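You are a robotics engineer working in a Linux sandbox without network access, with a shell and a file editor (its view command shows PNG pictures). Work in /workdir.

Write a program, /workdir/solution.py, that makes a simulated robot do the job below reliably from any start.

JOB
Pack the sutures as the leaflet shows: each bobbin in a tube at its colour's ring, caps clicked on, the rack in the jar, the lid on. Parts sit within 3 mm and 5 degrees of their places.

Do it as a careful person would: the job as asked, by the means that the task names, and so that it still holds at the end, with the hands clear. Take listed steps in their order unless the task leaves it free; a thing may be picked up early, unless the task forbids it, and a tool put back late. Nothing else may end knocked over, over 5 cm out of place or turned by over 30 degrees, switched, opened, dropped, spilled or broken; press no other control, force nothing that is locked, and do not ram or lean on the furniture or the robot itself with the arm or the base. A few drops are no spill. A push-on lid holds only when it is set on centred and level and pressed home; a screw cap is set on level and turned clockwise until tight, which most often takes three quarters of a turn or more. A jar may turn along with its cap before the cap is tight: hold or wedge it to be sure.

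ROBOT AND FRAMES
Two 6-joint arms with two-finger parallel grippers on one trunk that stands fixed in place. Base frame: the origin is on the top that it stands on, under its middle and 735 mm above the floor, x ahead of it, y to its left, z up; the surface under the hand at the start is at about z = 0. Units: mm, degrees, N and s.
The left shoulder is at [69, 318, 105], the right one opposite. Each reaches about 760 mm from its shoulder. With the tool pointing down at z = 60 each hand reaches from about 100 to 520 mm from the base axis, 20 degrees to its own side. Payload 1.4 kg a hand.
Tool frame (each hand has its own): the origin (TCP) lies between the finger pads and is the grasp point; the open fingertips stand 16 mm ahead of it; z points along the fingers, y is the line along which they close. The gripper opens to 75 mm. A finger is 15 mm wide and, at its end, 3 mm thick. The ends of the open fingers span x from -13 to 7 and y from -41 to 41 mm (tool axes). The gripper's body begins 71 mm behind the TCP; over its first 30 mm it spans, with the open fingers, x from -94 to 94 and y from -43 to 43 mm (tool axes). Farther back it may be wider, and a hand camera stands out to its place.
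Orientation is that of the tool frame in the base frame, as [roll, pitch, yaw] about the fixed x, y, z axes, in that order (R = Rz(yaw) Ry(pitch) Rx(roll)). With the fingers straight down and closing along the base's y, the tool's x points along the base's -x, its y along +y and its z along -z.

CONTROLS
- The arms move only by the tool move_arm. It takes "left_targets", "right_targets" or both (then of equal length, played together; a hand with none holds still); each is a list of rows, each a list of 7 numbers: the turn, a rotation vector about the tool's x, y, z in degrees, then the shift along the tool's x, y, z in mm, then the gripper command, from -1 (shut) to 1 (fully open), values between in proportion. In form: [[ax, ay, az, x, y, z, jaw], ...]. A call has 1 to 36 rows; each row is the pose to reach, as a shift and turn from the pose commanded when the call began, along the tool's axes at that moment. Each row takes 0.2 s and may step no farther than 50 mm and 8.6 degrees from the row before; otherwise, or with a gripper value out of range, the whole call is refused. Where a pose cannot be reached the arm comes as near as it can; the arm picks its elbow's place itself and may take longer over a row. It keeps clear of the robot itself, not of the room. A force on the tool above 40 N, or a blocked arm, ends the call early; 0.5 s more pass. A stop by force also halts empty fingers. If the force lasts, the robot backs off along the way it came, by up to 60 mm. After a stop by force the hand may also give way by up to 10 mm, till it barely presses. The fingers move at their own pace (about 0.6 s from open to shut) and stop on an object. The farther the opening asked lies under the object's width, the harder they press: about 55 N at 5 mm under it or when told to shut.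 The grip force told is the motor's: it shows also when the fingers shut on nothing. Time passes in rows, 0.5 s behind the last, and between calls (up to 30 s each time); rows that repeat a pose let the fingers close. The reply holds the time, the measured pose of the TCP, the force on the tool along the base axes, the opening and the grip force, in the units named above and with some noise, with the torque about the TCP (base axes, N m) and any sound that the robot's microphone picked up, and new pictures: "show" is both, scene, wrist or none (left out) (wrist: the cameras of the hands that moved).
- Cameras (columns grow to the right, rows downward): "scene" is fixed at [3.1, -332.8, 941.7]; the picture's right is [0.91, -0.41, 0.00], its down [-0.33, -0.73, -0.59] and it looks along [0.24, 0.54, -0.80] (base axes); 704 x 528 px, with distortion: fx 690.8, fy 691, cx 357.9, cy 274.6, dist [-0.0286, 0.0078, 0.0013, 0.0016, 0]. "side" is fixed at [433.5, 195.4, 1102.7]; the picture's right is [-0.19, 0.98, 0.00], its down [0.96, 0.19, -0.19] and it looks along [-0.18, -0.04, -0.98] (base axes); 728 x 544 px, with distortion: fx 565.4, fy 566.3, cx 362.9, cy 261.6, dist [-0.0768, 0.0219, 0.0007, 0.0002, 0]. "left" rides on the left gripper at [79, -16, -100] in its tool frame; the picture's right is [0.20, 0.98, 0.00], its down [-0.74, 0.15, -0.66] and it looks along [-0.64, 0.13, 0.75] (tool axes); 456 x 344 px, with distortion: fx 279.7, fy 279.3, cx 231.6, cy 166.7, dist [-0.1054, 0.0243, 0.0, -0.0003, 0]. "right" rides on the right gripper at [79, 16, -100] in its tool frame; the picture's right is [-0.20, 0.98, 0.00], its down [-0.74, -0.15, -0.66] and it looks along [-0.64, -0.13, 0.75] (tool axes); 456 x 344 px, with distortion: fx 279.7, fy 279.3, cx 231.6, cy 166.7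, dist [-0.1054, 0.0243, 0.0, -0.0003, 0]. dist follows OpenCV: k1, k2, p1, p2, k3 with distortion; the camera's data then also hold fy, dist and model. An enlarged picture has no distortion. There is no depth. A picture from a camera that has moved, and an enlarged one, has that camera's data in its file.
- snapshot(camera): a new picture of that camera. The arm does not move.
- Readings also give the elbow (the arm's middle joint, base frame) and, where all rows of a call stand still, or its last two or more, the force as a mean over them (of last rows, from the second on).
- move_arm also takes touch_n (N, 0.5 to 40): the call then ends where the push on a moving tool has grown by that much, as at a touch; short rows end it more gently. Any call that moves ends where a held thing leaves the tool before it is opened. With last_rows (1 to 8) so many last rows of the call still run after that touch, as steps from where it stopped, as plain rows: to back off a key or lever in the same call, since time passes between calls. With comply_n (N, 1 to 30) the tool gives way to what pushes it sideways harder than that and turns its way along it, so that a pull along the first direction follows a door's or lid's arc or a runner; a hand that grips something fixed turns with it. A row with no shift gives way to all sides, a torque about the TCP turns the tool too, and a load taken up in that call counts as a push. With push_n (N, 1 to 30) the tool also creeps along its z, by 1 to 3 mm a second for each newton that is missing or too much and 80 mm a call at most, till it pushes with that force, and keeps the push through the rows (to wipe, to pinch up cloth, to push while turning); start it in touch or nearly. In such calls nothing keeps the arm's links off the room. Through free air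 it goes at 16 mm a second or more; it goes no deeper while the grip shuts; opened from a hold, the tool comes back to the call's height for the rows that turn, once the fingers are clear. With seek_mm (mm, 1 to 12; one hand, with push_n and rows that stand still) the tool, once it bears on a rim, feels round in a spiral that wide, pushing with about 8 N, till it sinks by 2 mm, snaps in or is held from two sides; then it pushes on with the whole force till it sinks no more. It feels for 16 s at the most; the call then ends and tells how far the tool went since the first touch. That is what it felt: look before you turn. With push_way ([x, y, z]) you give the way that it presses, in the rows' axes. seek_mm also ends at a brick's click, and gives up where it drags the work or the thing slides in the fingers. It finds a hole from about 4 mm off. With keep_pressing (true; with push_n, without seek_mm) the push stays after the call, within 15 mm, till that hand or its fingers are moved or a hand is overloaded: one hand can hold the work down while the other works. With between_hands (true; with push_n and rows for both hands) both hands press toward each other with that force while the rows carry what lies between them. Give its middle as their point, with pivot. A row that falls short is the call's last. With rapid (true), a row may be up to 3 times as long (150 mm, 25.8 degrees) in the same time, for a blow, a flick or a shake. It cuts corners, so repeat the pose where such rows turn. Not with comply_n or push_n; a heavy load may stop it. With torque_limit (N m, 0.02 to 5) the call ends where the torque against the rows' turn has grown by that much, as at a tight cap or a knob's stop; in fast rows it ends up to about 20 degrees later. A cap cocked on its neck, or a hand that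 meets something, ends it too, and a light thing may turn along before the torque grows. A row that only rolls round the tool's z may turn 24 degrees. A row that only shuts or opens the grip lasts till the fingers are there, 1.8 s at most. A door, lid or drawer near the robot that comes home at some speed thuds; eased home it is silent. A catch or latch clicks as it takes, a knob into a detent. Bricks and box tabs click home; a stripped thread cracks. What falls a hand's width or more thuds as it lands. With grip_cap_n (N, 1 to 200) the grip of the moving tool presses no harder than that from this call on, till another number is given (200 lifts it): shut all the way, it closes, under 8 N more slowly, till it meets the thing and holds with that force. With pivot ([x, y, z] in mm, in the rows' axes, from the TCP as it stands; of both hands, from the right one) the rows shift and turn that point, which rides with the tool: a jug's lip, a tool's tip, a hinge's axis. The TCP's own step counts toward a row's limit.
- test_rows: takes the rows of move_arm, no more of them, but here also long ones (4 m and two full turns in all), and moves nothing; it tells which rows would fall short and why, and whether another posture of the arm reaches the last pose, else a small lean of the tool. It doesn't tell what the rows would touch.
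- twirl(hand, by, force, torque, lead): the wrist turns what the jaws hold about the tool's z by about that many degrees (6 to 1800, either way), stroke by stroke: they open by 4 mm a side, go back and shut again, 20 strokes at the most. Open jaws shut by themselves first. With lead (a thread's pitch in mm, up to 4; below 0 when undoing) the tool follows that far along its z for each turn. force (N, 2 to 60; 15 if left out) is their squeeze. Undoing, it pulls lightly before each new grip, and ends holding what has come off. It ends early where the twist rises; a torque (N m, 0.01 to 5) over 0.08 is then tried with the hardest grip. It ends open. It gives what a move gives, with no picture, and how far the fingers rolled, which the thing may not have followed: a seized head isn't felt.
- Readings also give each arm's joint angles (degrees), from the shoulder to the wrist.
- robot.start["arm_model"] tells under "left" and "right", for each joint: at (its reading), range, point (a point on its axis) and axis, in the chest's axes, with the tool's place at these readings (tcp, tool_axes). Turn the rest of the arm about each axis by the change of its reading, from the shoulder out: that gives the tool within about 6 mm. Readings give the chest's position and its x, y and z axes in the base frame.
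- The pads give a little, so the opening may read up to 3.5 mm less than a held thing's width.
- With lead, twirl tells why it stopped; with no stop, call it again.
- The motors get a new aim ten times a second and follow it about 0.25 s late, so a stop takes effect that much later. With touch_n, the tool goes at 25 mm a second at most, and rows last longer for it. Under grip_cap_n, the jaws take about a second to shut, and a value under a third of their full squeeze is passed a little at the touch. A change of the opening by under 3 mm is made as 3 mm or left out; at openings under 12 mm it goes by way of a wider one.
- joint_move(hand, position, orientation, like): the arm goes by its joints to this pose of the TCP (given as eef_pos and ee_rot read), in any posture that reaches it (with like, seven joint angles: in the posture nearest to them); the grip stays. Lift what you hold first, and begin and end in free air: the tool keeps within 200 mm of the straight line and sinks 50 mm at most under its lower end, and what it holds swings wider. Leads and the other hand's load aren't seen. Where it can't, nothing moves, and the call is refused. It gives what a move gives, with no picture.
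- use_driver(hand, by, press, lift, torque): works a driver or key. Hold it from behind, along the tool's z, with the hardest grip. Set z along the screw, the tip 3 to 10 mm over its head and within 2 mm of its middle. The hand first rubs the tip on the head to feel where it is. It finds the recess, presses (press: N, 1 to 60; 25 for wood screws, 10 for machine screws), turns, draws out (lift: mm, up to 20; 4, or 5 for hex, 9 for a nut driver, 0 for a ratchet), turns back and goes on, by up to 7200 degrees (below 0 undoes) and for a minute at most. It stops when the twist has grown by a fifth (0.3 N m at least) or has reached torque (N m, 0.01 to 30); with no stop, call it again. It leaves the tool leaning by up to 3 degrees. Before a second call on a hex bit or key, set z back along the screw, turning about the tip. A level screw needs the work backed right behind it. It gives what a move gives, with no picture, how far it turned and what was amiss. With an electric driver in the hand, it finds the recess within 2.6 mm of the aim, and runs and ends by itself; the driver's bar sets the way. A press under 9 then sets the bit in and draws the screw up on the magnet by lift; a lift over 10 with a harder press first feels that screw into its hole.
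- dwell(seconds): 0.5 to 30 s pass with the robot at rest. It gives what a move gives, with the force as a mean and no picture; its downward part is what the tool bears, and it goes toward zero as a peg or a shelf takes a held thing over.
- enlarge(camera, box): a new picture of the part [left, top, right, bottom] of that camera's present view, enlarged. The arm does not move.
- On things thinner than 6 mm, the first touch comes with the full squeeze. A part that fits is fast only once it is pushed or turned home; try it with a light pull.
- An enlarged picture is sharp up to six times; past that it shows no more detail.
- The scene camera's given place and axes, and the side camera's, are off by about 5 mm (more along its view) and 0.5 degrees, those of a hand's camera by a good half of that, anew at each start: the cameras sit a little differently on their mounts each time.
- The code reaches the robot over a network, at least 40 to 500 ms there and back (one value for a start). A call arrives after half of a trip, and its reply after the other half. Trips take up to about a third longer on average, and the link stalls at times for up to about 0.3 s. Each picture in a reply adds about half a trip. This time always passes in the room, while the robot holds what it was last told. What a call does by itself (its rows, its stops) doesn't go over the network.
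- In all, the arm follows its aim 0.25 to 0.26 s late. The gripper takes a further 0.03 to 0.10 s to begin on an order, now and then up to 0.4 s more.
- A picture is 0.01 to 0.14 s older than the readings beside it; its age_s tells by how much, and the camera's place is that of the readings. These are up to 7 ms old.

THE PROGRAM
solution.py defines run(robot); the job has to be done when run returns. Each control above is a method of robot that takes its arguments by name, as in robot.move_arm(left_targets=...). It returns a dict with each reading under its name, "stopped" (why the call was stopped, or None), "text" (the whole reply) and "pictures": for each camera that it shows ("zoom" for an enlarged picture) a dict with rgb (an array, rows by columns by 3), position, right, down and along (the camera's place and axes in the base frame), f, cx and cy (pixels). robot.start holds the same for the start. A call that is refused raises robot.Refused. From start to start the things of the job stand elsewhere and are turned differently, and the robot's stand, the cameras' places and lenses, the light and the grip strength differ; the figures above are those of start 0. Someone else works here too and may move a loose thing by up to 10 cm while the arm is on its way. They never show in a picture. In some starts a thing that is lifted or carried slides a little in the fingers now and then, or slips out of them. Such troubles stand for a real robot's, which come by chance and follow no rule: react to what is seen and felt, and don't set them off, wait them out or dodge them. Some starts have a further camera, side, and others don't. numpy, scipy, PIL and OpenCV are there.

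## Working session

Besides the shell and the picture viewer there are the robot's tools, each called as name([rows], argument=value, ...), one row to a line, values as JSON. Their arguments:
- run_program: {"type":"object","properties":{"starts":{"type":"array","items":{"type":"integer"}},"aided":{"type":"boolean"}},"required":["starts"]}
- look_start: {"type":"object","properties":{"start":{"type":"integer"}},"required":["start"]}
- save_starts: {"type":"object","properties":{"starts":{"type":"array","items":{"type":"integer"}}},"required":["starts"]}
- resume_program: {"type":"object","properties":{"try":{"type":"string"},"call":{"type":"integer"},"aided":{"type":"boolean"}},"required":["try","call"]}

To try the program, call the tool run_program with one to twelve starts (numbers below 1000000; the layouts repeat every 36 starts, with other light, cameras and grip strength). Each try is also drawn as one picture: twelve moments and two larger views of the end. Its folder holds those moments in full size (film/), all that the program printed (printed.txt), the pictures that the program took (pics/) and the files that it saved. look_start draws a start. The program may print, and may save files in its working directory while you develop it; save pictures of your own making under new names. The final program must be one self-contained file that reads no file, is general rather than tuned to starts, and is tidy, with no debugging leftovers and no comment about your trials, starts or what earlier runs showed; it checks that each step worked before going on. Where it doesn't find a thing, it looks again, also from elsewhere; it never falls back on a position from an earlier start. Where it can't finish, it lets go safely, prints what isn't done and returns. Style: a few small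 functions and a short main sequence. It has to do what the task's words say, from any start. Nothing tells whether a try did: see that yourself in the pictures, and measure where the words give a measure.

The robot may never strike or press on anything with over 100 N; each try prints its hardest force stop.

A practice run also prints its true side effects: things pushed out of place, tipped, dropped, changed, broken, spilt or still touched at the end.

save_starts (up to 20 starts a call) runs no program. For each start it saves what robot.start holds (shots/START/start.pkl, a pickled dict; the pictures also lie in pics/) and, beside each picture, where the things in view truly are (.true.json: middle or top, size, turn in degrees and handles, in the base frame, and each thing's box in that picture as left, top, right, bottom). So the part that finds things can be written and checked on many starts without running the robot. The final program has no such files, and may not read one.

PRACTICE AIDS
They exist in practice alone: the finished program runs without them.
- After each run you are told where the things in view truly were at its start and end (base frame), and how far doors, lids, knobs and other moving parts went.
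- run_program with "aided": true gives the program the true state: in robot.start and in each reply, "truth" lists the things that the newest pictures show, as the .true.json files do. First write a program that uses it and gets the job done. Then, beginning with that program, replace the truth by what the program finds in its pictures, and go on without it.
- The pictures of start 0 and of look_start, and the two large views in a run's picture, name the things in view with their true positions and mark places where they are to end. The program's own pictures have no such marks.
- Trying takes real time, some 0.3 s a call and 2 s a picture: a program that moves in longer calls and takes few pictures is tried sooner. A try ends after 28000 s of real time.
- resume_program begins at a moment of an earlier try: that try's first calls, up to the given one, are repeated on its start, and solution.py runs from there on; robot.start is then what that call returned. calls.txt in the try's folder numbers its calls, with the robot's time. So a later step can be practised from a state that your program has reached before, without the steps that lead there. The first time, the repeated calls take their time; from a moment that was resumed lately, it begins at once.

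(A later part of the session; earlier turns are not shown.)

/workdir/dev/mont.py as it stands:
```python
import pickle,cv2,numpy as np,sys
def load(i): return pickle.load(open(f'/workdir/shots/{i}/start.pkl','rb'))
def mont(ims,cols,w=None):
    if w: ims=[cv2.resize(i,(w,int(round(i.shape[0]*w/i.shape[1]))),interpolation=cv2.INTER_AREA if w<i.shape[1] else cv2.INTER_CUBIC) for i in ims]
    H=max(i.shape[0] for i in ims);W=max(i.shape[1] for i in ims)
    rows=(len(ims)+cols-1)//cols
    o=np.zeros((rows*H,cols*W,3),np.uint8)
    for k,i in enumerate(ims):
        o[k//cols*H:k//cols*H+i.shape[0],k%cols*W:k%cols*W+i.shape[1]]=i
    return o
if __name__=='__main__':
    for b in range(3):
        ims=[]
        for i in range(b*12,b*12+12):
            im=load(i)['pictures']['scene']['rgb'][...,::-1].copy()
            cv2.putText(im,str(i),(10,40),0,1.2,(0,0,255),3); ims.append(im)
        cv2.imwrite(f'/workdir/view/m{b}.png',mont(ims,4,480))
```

View /workdir/view/m0.png

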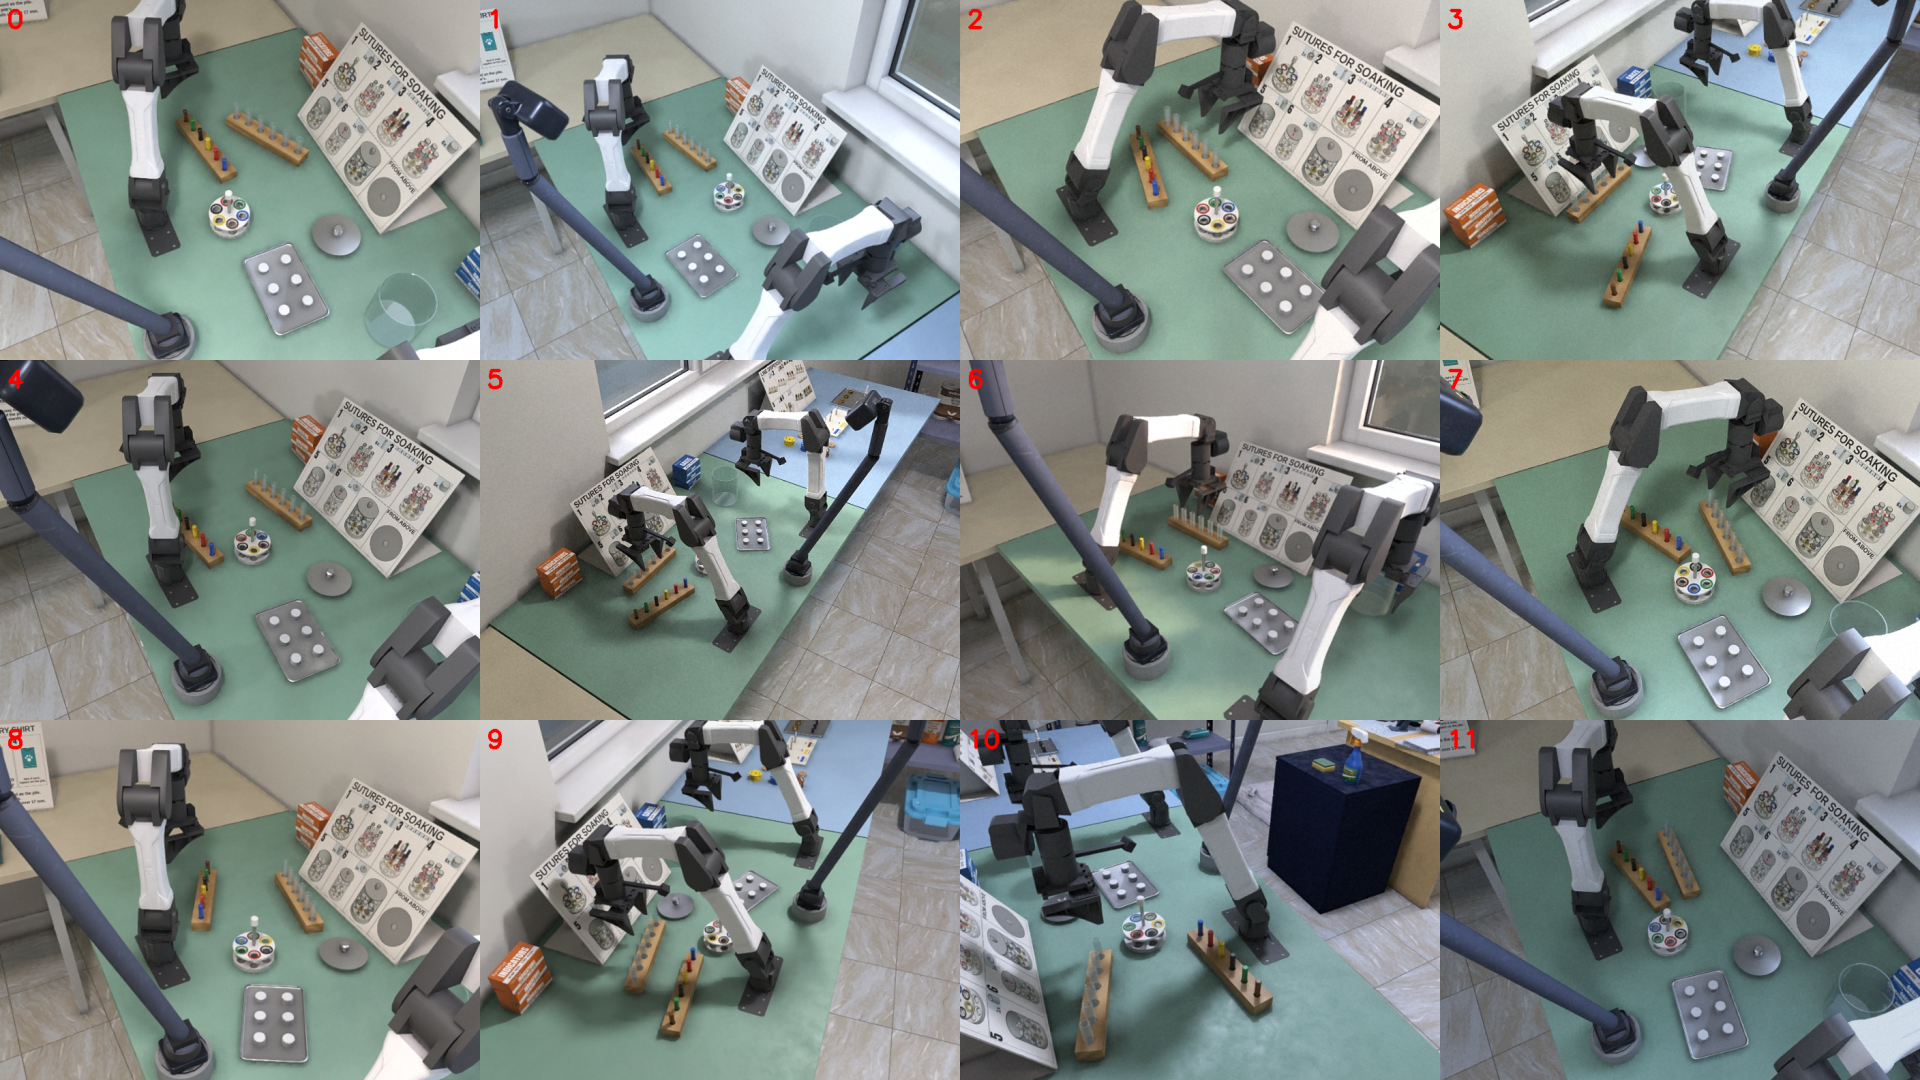

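View /workdir/view/m1.png

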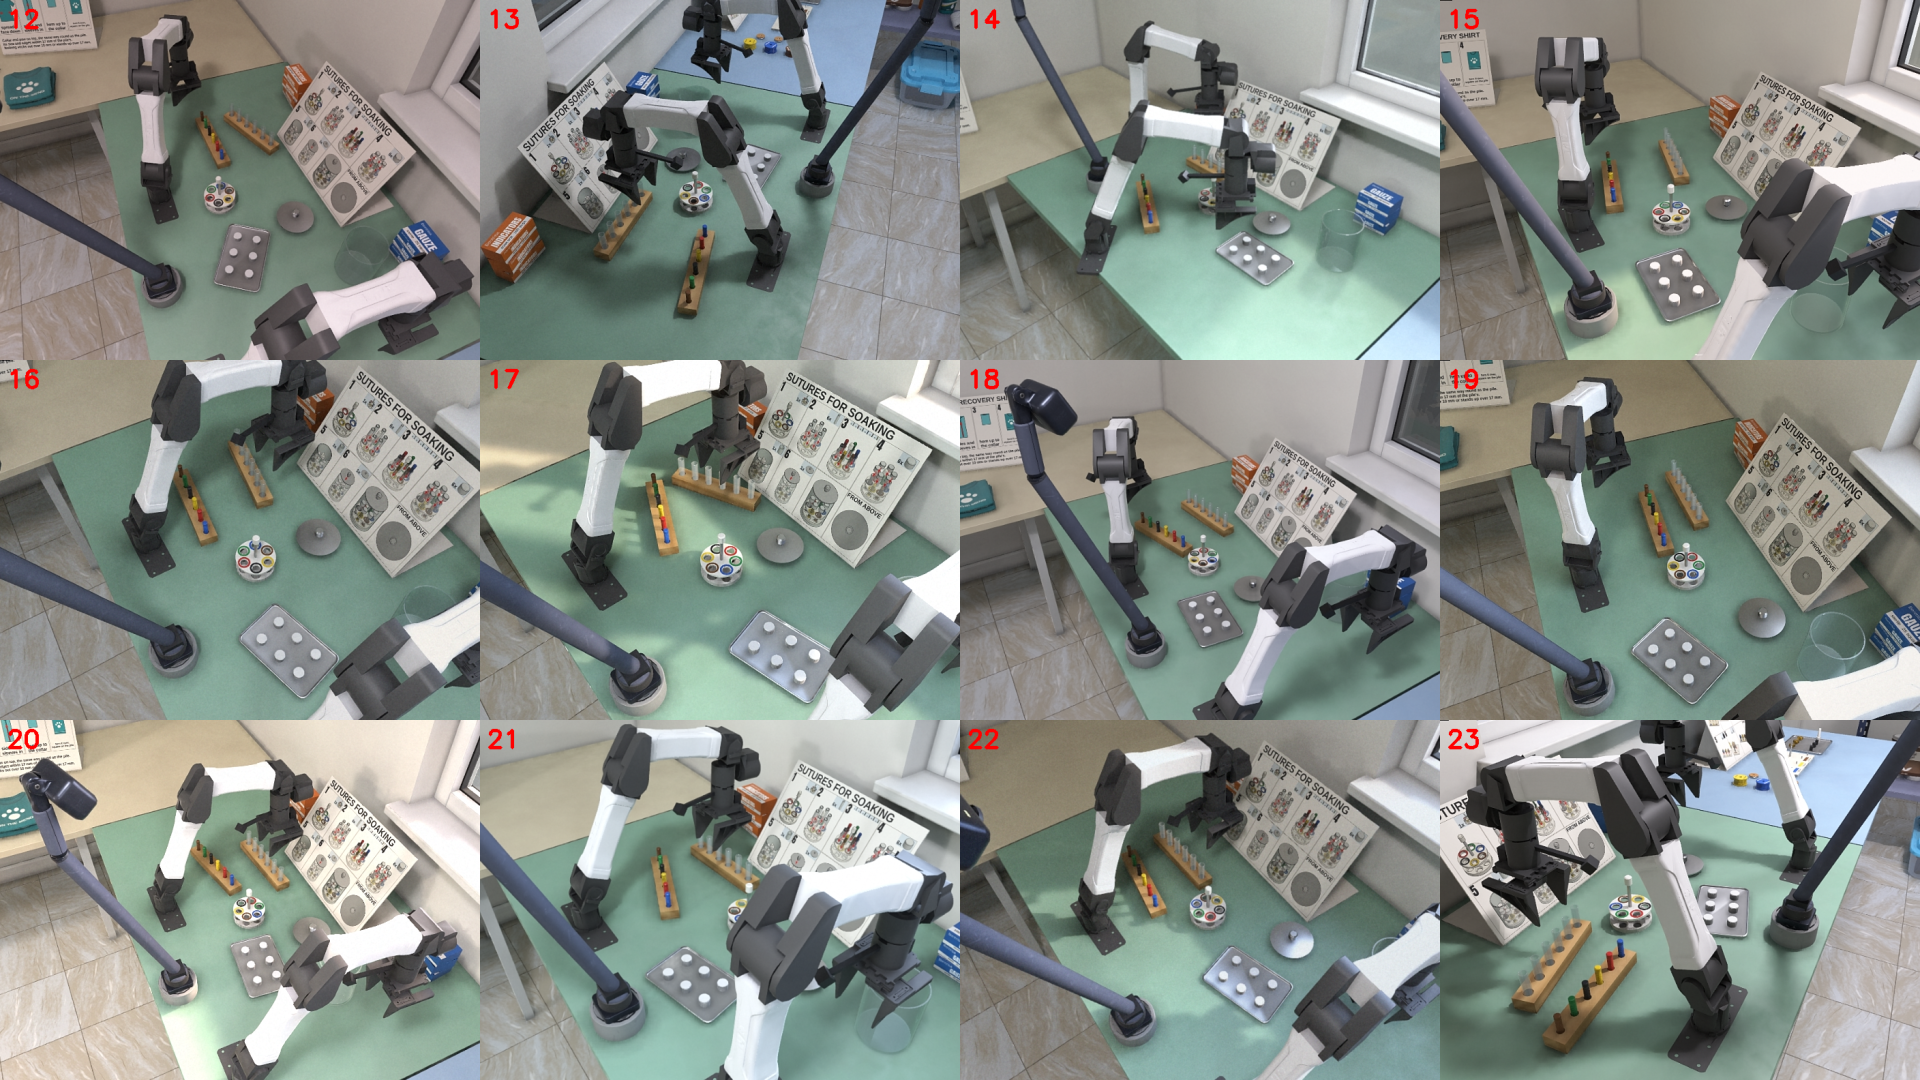

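View /workdir/view/m2.png

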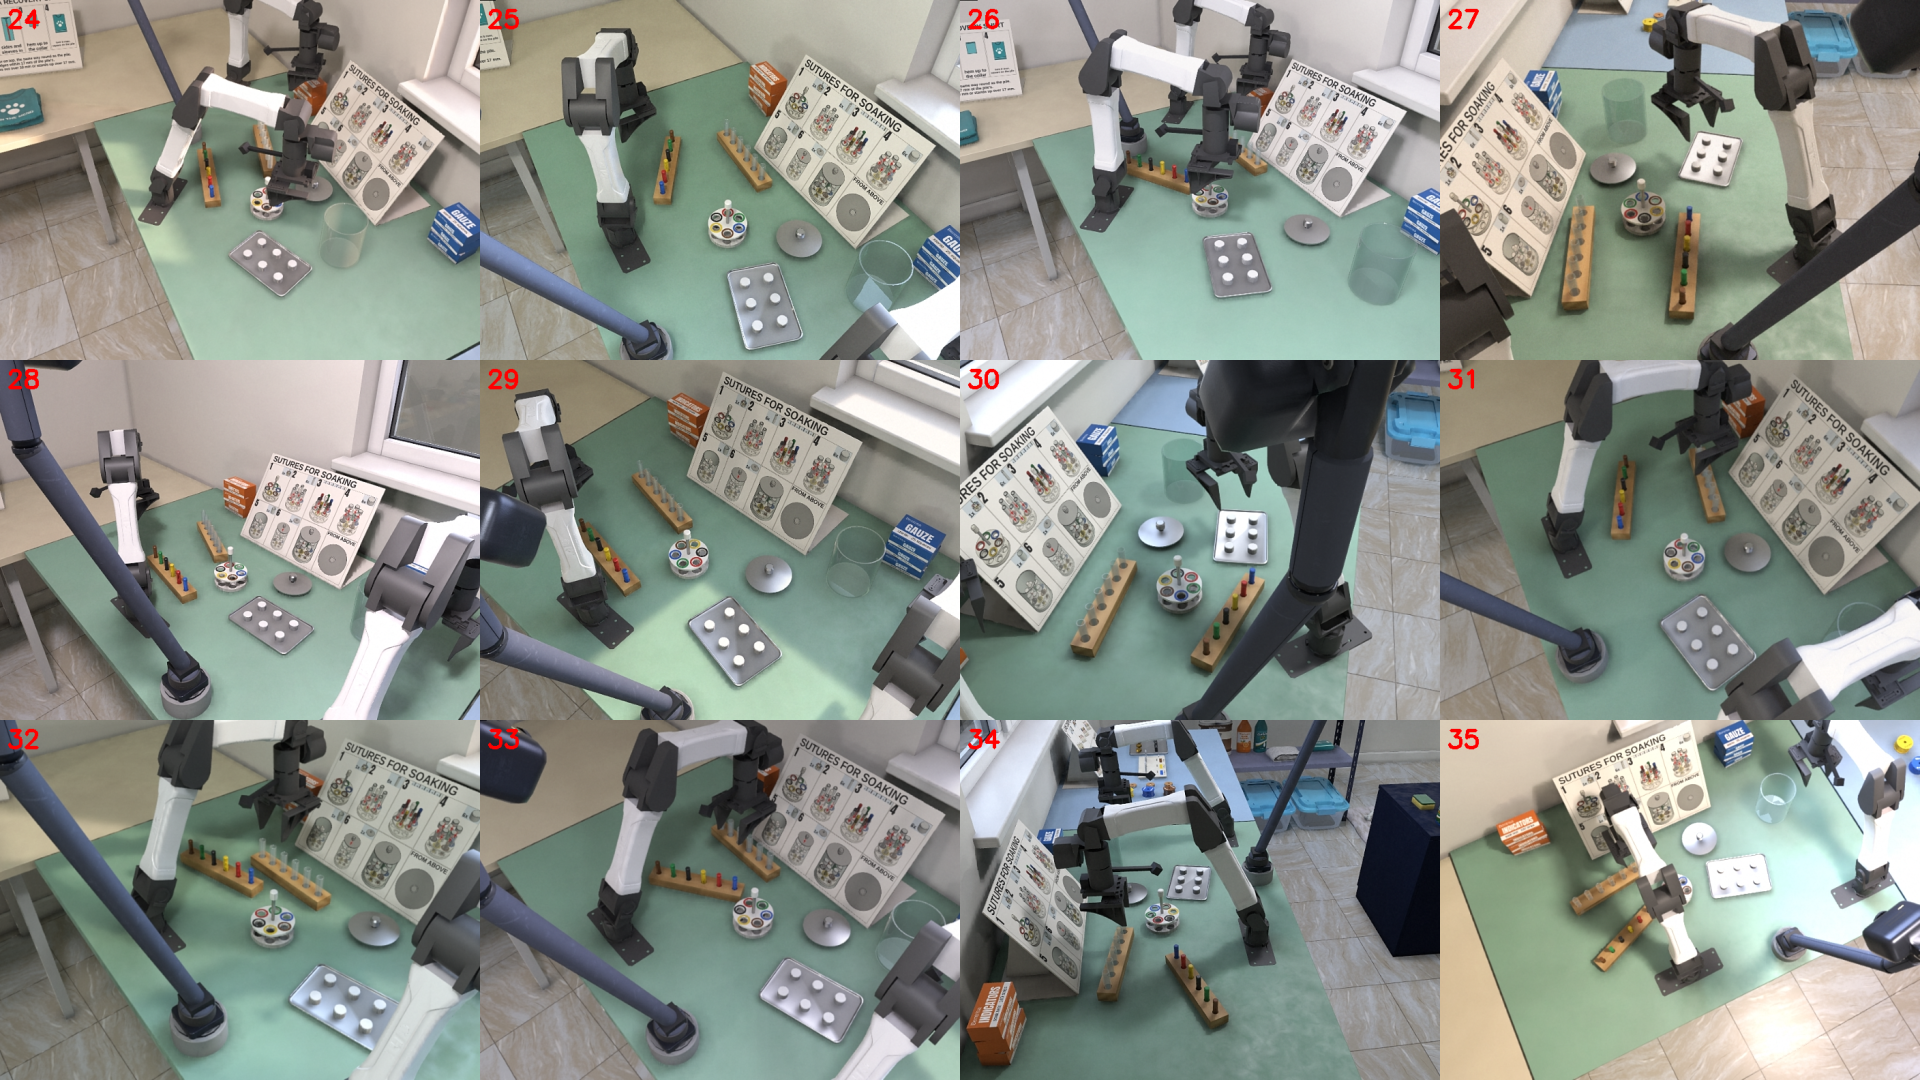

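```bash
cd /workdir; python3 - <<'E'
import sys; sys.path.insert(0,'/workdir/dev')
from mont import *
import json,glob
ims=[]
for i in range(36):
    s=load(i); p=s['pictures']
    T={}
    for f in glob.glob(f'shots/{i}/pics/*.true.json'):
        for t in json.load(open(f))['things']:
            T[(t['name'],tuple(t['centre']))]=t
    out=[]
    for n in ['tube rack','soaking jar','steel lid','tube cap','suture tube','suture bobbin']:
        c=np.array([t['centre'] for k,t in T.items() if k[0]==n]); y=[t['yaw'] for k,t in T.items() if k[0]==n]
        out.append(f"{n.split()[1]}:{len(c)} {np.round(c.mean(0)[:2]).astype(int).tolist() if len(c) else ''} {y[0] if y else ''}")
    print(i,' | '.join(out),p['side']['position'].astype(int), set(k[0] for k in T)-{'tube rack','soaking jar','steel lid','tube cap','suture tube','suture bobbin'} or '')
    im=p['side']['rgb'][...,::-1].copy(); cv2.putText(im,str(i),(10,40),0,1.2,(0,0,255),3); ims.append(im)
cv2.imwrite('view/s0.png',mont(ims,6,320))
print(set((t['name'],tuple(t['size'])) for i in range(36) for f in glob.glob(f'shots/{i}/pics/*.true.json') for t in json.load(open(f))['things']))
E
```

```text
0 rack:1 [222, 218] -71.0 | jar:1 [424, -144] -14.0 | lid:1 [430, 81] -9.0 | cap:1 [238, 70] -2.0 | tube:6 [411, 413] 28.0 | bobbin:6 [250, 449] 8.0 [ 433  195 1102] 
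1 rack:1 [374, 206] 83.0 | jar:1 [474, -119] 72.0 | lid:1 [413, 34] 12.0 | cap:1 [144, 91] 6.0 | tube:6 [381, 479] 10.0 | bobbin:6 [225, 459] -3.0 [  93  -47 1097] 
2 rack:1 [280, 105] -29.0 | jar:1 [461, -184] -137.0 | lid:1 [438, -28] -1.0 | cap:1 [260, -33] 5.0 | tube:6 [363, 337] 3.0 | bobbin:6 [237, 332] -17.0 [ 448 -363 1325] 
3 rack:1 [277, 181] -86.0 | jar:1 [473, -152] -108.0 | lid:1 [439, 40] -3.0 | cap:1 [203, 24] 19.0 | tube:6 [462, 249] -1.0 | bobbin:6 [240, 415] 16.0 [ 379  411 1442] 
4 rack:1 [281, 276] -22.0 | jar:1 [435, -167] 13.0 | lid:1 [400, 97] 2.0 | cap:1 [213, 49] -5.0 | tube:6 [435, 401] 11.0 | bobbin:6 [160, 395] 8.0 [ 507   33 1070] 
5 rack:1 [288, 126] -142.0 | jar:1 [451, -237] 42.0 | lid:1 [435, -12] 10.0 | cap:1 [193, -81] 34.0 | tube:6 [447, 260] -1.0 | bobbin:6 [312, 365] -15.0 [ 255 -219 1007] 
6 rack:1 [286, 120] 163.0 | jar:1 [530, -242] -63.0 | lid:1 [439, -4] 1.0 | cap:1 [264, -44] -7.0 | tube:6 [446, 321] 3.0 | bobbin:6 [235, 362] 10.0 [ 379  351 1103] 
7 rack:1 [259, 161] -153.0 | jar:1 [441, -142] 131.0 | lid:1 [431, 38] -85.0 | cap:1 [194, 24] 0.0 | tube:6 [398, 266] -9.0 | bobbin:6 [239, 362] 20.0 [ 475 -147 1044] 
8 rack:1 [246, 201] 94.0 | jar:1 [423, -141] 87.0 | lid:1 [433, 115] 2.0 | cap:1 [198, 78] -30.0 | tube:6 [445, 331] -12.0 | bobbin:6 [235, 450] -28.0 [ 293  186 1098] 
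9 rack:1 [206, 200] 154.0 | jar:1 [451, -133] -167.0 | lid:1 [379, 111] -8.0 | cap:1 [200, 42] -25.0 | tube:6 [375, 320] 10.0 | bobbin:6 [233, 402] 8.0 [-114   14 1051] 
10 rack:1 [291, 210] -107.0 | jar:1 [435, -129] 97.0 | lid:1 [436, 22] -85.0 | cap:1 [240, 34] 6.0 | tube:6 [435, 345] -20.0 | bobbin:6 [172, 377] 7.0 [ -94 -318 1380] 
11 rack:1 [202, 181] 107.0 | jar:1 [465, -167] -134.0 | lid:1 [368, 46] -2.0 | cap:1 [184, 29] -11.0 | tube:6 [327, 389] -8.0 | bobbin:6 [212, 387] 8.0 [ 498  221 1417] 
12 rack:1 [228, 213] 35.0 | jar:1 [497, -124] -160.0 | lid:1 [417, 77] 6.0 | cap:1 [234, 72] -33.0 | tube:6 [424, 455] 22.0 | bobbin:6 [281, 460] 2.0 [  83  365 1078] 
13 rack:1 [311, 179] 130.0 | jar:1 [439, -144] 149.0 | lid:1 [415, 27] -3.0 | cap:1 [181, 39] -7.0 | tube:6 [462, 327] -2.0 | bobbin:6 [219, 404] 10.0 [ 473  469 1398] 
14 rack:1 [375, -89] -1.0 | jar:1 [718, -307] -98.0 | lid:1 [552, -169] 46.0 | cap:1 [441, -299] 48.0 | tube:6 [370, 84] 49.0 | bobbin:6 [170, -114] 16.0 [ -33 -400 1396] 
15 rack:1 [270, 199] 4.0 | jar:1 [402, -193] 49.0 | lid:1 [426, 188] -3.0 | cap:1 [163, 62] -2.0 | tube:6 [404, 467] -13.0 | bobbin:6 [190, 426] -15.0 [ 111   39 1128] 
16 rack:1 [261, 110] 32.0 | jar:1 [465, -212] 167.0 | lid:1 [434, 100] 17.0 | cap:1 [176, -63] 16.0 | tube:6 [392, 370] -10.0 | bobbin:6 [208, 339] -7.0 [333 860 631] 
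17 rack:1 [296, 131] -138.0 | jar:1 [470, -225] 152.0 | lid:1 [446, 99] -172.0 | cap:1 [221, -68] 15.0 | tube:6 [444, 346] 25.0 | bobbin:6 [278, 352] -24.0 [ 235 -307 1346] 
18 rack:1 [291, 237] -90.0 | jar:1 [530, -114] 12.0 | lid:1 [365, 70] -12.0 | cap:1 [177, 86] -6.0 | tube:6 [425, 464] 11.0 | bobbin:6 [239, 428] 18.0 [  19 -134 1069] 
19 rack:1 [299, 217] -110.0 | jar:1 [484, -123] 21.0 | lid:1 [417, 30] 13.0 | cap:1 [152, 40] 27.0 | tube:6 [400, 474] 0.0 | bobbin:6 [284, 415] -5.0 [  65  220 1102] 
20 rack:1 [276, 155] -97.0 | jar:1 [378, -166] 180.0 | lid:1 [417, 21] 1.0 | cap:1 [210, 36] -6.0 | tube:6 [412, 335] 5.0 | bobbin:6 [256, 378] 11.0 [ 289 -275 1390] 
21 rack:1 [371, 82] 172.0 | jar:1 [399, -308] 29.0 | lid:1 [371, -111] -32.0 | cap:1 [132, 39] 13.0 | tube:6 [451, 296] 5.0 | bobbin:6 [276, 312] -23.0 [  44  -99 1087] 
22 rack:1 [313, 149] 95.0 | jar:1 [519, -256] -15.0 | lid:1 [439, -42] 0.0 | cap:1 [232, -24] 16.0 | tube:6 [366, 351] 0.0 | bobbin:6 [228, 341] -10.0 [ 324 -372 1391] 
23 rack:1 [338, 123] -1.0 | jar:1 [514, -235] 52.0 | lid:1 [340, -138] 172.0 | cap:1 [129, 35] 19.0 | tube:6 [389, 317] 13.0 | bobbin:6 [269, 353] 4.0 [  44 -137 1038] 
24 rack:1 [356, -237] -45.0 | jar:1 [583, -330] 28.0 | lid:1 [466, -120] 137.0 | cap:1 [362, -422] 65.0 | tube:6 [274, 1] 27.0 | bobbin:6 [151, -176] 29.0 [ 791 -206 1362] 
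25 rack:1 [292, 187] -91.0 | jar:1 [482, -116] -28.0 | lid:1 [431, 81] 5.0 | cap:1 [252, 39] -17.0 | tube:6 [454, 380] -2.0 | bobbin:6 [254, 449] -32.0 [ 333  159 1092] 
26 rack:1 [320, -229] -31.0 | jar:1 [726, -405] -140.0 | lid:1 [574, -264] -158.0 | cap:1 [382, -381] 24.0 | tube:6 [339, 43] 46.0 | bobbin:6 [141, -143] 76.0 [ 189 -381 1158] 
27 rack:1 [360, -103] -63.0 | jar:1 [637, -258] 163.0 | lid:1 [535, -143] 53.0 | cap:1 [360, -325] 33.0 | tube:6 [360, 59] 53.0 | bobbin:6 [207, -90] 45.0 [ 326 -446 1085] 
28 rack:1 [325, 240] -92.0 | jar:1 [446, -149] 149.0 | lid:1 [444, 110] 8.0 | cap:1 [252, 90] 4.0 | tube:6 [421, 451] -24.0 | bobbin:6 [204, 368] -8.0 [  42  -74 1070] 
29 rack:1 [304, 237] 108.0 | jar:1 [517, -80] 59.0 | lid:1 [402, 70] -6.0 | cap:1 [203, 79] -12.0 | tube:6 [402, 436] -13.0 | bobbin:6 [177, 396] -9.0 [ 433  -49 1465] 
30 rack:1 [303, -112] 130.0 | jar:1 [628, -289] -75.0 | lid:1 [504, -162] -165.0 | cap:1 [342, -320] 56.0 | tube:6 [349, 35] 47.0 | bobbin:6 [192, -168] 32.0 [ 100  130 1416] 
31 rack:1 [290, 114] -71.0 | jar:1 [492, -233] 101.0 | lid:1 [438, 72] 7.0 | cap:1 [212, -30] 10.0 | tube:6 [450, 303] -16.0 | bobbin:6 [239, 354] -27.0 [ 443  325 1382] 
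32 rack:1 [264, 125] -48.0 | jar:1 [542, -157] 89.0 | lid:1 [445, -2] 15.0 | cap:1 [211, -70] 16.0 | tube:6 [408, 242] 2.0 | bobbin:6 [293, 370] 14.0 [ 289 -243 1042] 
33 rack:1 [317, 117] -86.0 | jar:1 [504, -168] -91.0 | lid:1 [435, -10] 0.0 | cap:1 [233, -67] 15.0 | tube:6 [462, 309] -3.0 | bobbin:6 [287, 294] 34.0 [ 476 -154 1026] 
34 rack:1 [308, 208] -82.0 | jar:1 [482, -94] 165.0 | lid:1 [405, 58] -91.0 | cap:1 [200, 67] -11.0 | tube:6 [428, 362] -9.0 | bobbin:6 [240, 468] 22.0 [-135  262 1438] 
35 rack:1 [295, 226] -92.0 | jar:1 [417, -172] -8.0 | lid:1 [423, 85] -3.0 | cap:1 [249, 88] -17.0 | tube:6 [398, 413] 7.0 | bobbin:6 [234, 421] 23.0 [ 420  366 1075] 
{('steel lid', (110.0, 110.0, 38.0)), ('tube cap', (22.0, 22.0, 16.0)), ('suture tube', (17.0, 17.0, 72.0)), ('suture bobbin', (12.0, 12.0, 60.0)), ('soaking jar', (107.0, 107.0, 134.0)), ('tube rack', (94.0, 94.0, 118.0))}
```

View /workdir/view/s0.png

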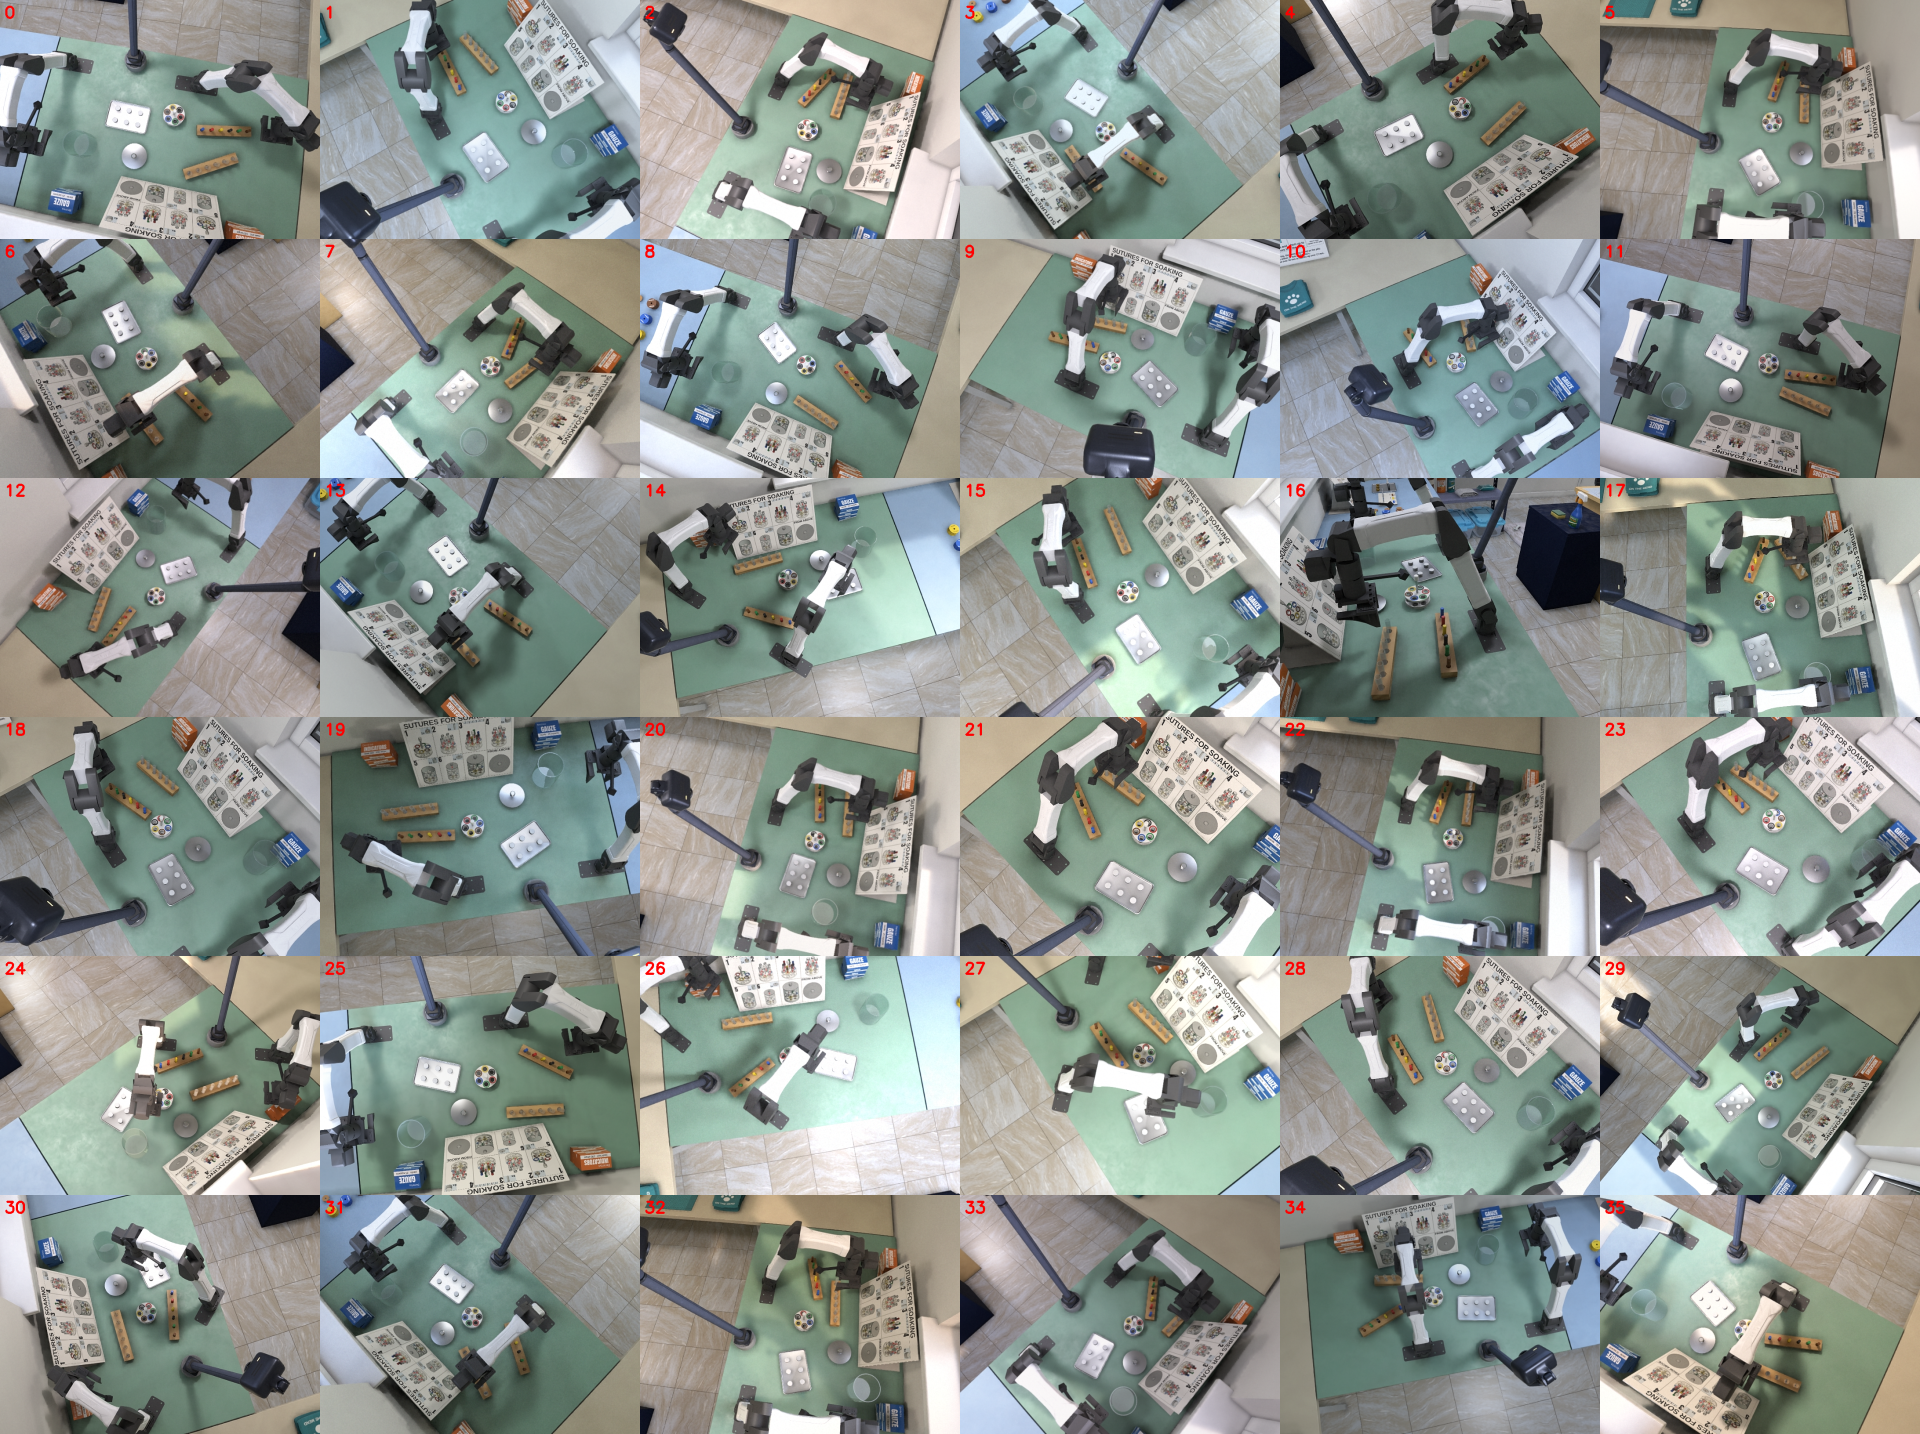

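```bash
cd /workdir; cat > solution.py <<'E'
def run(robot):
    for cam,box in [('scene',[430,25,704,345]),('scene',[480,50,600,180]),('scene',[540,130,690,280]),('scene',[440,110,560,240]),('scene',[490,190,630,330]),
                    ('scene',[290,265,385,360]),('scene',[320,135,465,255]),('scene',[245,150,360,275]),('scene',[350,345,495,500]),('scene',[445,300,545,390]),('scene',[520,385,660,525]),
                    ('side',[360,225,435,300]),('side',[220,390,510,544])]:
        r=robot.enlarge(camera=cam,box=box)
        p=r['pictures']['zoom']
        print({k:(v if k!='rgb' else v.shape) for k,v in p.items()}); print(r['text']); print(r.keys())
E
```

```text
(no output)
```

run_program(starts=[0], aided=true)

```text
start 0: the program ran to its end; ended at 3 s after 13 calls; force stops 0; side effects: none; picture: runs/003_start0/film.png
truly, at the start (base frame, mm): tube rack middle [222.0, 218.0, 59.0], turned -71.0 degrees; suture tube middle [365.0, 502.0, 41.0], turned 28.0 degrees; suture bobbin middle [253.0, 429.0, 35.0], turned 8.0 degrees; suture tube middle [383.0, 466.0, 41.0], turned 28.0 degrees; suture bobbin middle [236.0, 548.0, 35.0], turned 8.0 degrees; suture tube middle [402.0, 431.0, 41.0], turned 28.0 degrees; suture bobbin middle [265.0, 350.0, 35.0], turned 8.0 degrees; suture tube middle [420.0, 396.0, 41.0], turned 28.0 degrees; suture bobbin middle [242.0, 509.0, 35.0], turned 8.0 degrees; suture tube middle [439.0, 360.0, 41.0], turned 28.0 degrees; suture bobbin middle [259.0, 390.0, 35.0], turned 8.0 degrees; suture tube middle [457.0, 325.0, 41.0], turned 28.0 degrees; suture bobbin middle [247.0, 469.0, 35.0], turned 8.0 degrees; soaking jar middle [424.0, -144.0, 67.0], turned -14.0 degrees; steel lid middle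 [430.0, 81.0, 19.0], turned -9.0 degrees; tube cap middle [238.0, 70.0, 12.0], turned -2.0 degrees
truly, at the end (base frame, mm): tube rack middle [222.0, 218.0, 59.0], turned -71.0 degrees; suture tube middle [365.0, 502.0, 41.0], turned 28.0 degrees; suture bobbin middle [253.0, 429.0, 35.0], turned 8.0 degrees; suture tube middle [383.0, 466.0, 41.0], turned 28.0 degrees; suture bobbin middle [236.0, 548.0, 35.0], turned 8.0 degrees; suture tube middle [402.0, 431.0, 41.0], turned 28.0 degrees; suture bobbin middle [265.0, 350.0, 35.0], turned 8.0 degrees; suture tube middle [420.0, 396.0, 41.0], turned 28.0 degrees; suture bobbin middle [242.0, 509.0, 35.0], turned 8.0 degrees; suture tube middle [439.0, 360.0, 41.0], turned 28.0 degrees; suture bobbin middle [259.0, 390.0, 35.0], turned 8.0 degrees; suture tube middle [457.0, 325.0, 41.0], turned 28.0 degrees; suture bobbin middle [247.0, 469.0, 35.0], turned 8.0 degrees; soaking jar middle [424.0, -144.0, 67.0], turned -14.0 degrees; steel lid middle [430.0, 81.0, 19.0], turned -9.0 degrees; tube cap middle [238.0, 70.0, 12.0], turned -2.0 degrees
', '4.36 times; it has an f, cx and cy of its own', 'truth', 'pictures'])
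{'position': array([   3.1, -332.8,  941.7]), 'right': array([ 0.9115, -0.4112,  0.    ]), 'down': array([-0.3307, -0.7331, -0.5943]), 'along': array([ 0.2444,  0.5417, -0.8042]), 'f': 2891.8, 'cx': 584.5, 'cy': 522.9, 'age_s': 0.077, 'rgb': (525, 704, 3)}
4.19 times; it has an f, cx and cy of its own
dict_keys(['stopped', 'text', '4.19 times; it has an f, cx and cy of its own', 'truth', 'pictures'])
{'position': array([   3.1, -332.8,  941.7]), 'right': array([ 0.9115, -0.4112,  0.    ]), 'down': array([-0.3307, -0.7331, -0.5943]), 'along': array([ 0.2444,  0.5417, -0.8042]), 'f': 2331.8, 'cx': 133.7, 'cy': -237.5, 'age_s': 0.059, 'rgb': (525, 704, 3)}
3.38 times; it has an f, cx and cy of its own
dict_keys(['stopped', 'text', '3.38 times; it has an f, cx and cy of its own', 'truth', 'pictures'])
{'position': array([   3.1, -332.8,  941.7]), 'right': array([ 0.9115, -0.4112,  0.    ]), 'down': array([-0.3307, -0.7331, -0.5943]), 'along': array([ 0.2444,  0.5417, -0.8042]), 'f': 4025.0, 'cx': -447.5, 'cy': -147.8, 'age_s': 0.061, 'rgb': (525, 704, 3)}
5.83 times; it has an f, cx and cy of its own
dict_keys(['stopped', 'text', '5.83 times; it has an f, cx and cy of its own', 'truth', 'pictures'])
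{'position': array([   3.1, -332.8,  941.7]), 'right': array([ 0.9115, -0.4112,  0.    ]), 'down': array([-0.3307, -0.7331, -0.5943]), 'along': array([ 0.2444,  0.5417, -0.8042]), 'f': 2567.8, 'cx': -513.9, 'cy': -410.4, 'age_s': 0.1, 'rgb': (525, 704, 3)}
3.72 times; it has an f, cx and cy of its own
dict_keys(['stopped', 'text', '3.72 times; it has an f, cx and cy of its own', 'truth', 'pictures'])
{'position': array([ 433.5,  195.4, 1102.7]), 'right': array([-0.1907,  0.9817,  0.    ]), 'down': array([ 0.9644,  0.1873, -0.1868]), 'along': array([-0.1834, -0.0356, -0.9824]), 'f': 4090.6, 'cx': 113.1, 'cy': 265.0, 'age_s': 0.1, 'rgb': (543, 728, 3)}
7.23 times; it has an f, cx and cy of its own
dict_keys(['stopped', 'text', '7.23 times; it has an f, cx and cy of its own', 'truth', 'pictures'])
{'position': array([ 433.5,  195.4, 1102.7]), 'right': array([-0.1907,  0.9817,  0.    ]), 'down': array([ 0.9644,  0.1873, -0.1868]), 'along': array([-0.1834, -0.0356, -0.9824]), 'f': 1387.8, 'cx': 358.7, 'cy': -187.1, 'age_s': 0.082, 'rgb': (543, 728, 3)}
2.45 times; it has an f, cx and cy of its own
dict_keys(['stopped', 'text', '2.45 times; it has an f, cx and cy of its own', 'truth', 'pictures'])
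```

```bash
cd /workdir; ls runs/003_start0 runs/003_start0/pics; cat runs/003_start0/calls.txt; python3 - <<'E'
import sys; sys.path.insert(0,'/workdir/dev')
from mont import *
import glob
f=sorted(glob.glob('runs/003_start0/pics/*zoom*.png')); print(f)
ims=[cv2.imread(x) for x in f]
cv2.imwrite('view/a.png',mont([ims[i] for i in (1,2,3,4)],2))
cv2.imwrite('view/b.png',mont([ims[i] for i in (5,6,7,8,9,10)],3))
cv2.imwrite('view/c.png',mont([ims[11],cv2.rotate(ims[12],cv2.ROTATE_180)],2))
E
```

```text
runs/003_start0:
calls.txt
film
film.png
pics
printed.txt
solution.py

runs/003_start0/pics:
000_left.json
000_left.png
000_right.json
000_right.png
000_scene.json
000_scene.png
000_side.json
000_side.png
001_zoom.json
001_zoom.png
002_zoom.json
002_zoom.png
003_zoom.json
003_zoom.png
004_zoom.json
004_zoom.png
005_zoom.json
005_zoom.png
006_zoom.json
006_zoom.png
007_zoom.json
007_zoom.png
008_zoom.json
008_zoom.png
009_zoom.json
009_zoom.png
010_zoom.json
010_zoom.png
011_zoom.json
011_zoom.png
012_zoom.json
012_zoom.png
013_zoom.json
013_zoom.png
1 0.1 s enlarge
2 0.4 s enlarge
3 0.6 s enlarge
4 0.8 s enlarge
5 1.1 s enlarge
6 1.3 s enlarge
7 1.6 s enlarge
8 1.8 s enlarge
9 2.0 s enlarge
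10 2.3 s enlarge
11 2.5 s enlarge
12 2.8 s enlarge
13 3.0 s enlarge
['runs/003_start0/pics/001_zoom.png', 'runs/003_start0/pics/002_zoom.png', 'runs/003_start0/pics/003_zoom.png', 'runs/003_start0/pics/004_zoom.png', 'runs/003_start0/pics/005_zoom.png', 'runs/003_start0/pics/006_zoom.png', 'runs/003_start0/pics/007_zoom.png', 'runs/003_start0/pics/008_zoom.png', 'runs/003_start0/pics/009_zoom.png', 'runs/003_start0/pics/010_zoom.png', 'runs/003_start0/pics/011_zoom.png', 'runs/003_start0/pics/012_zoom.png', 'runs/003_start0/pics/013_zoom.png']
```

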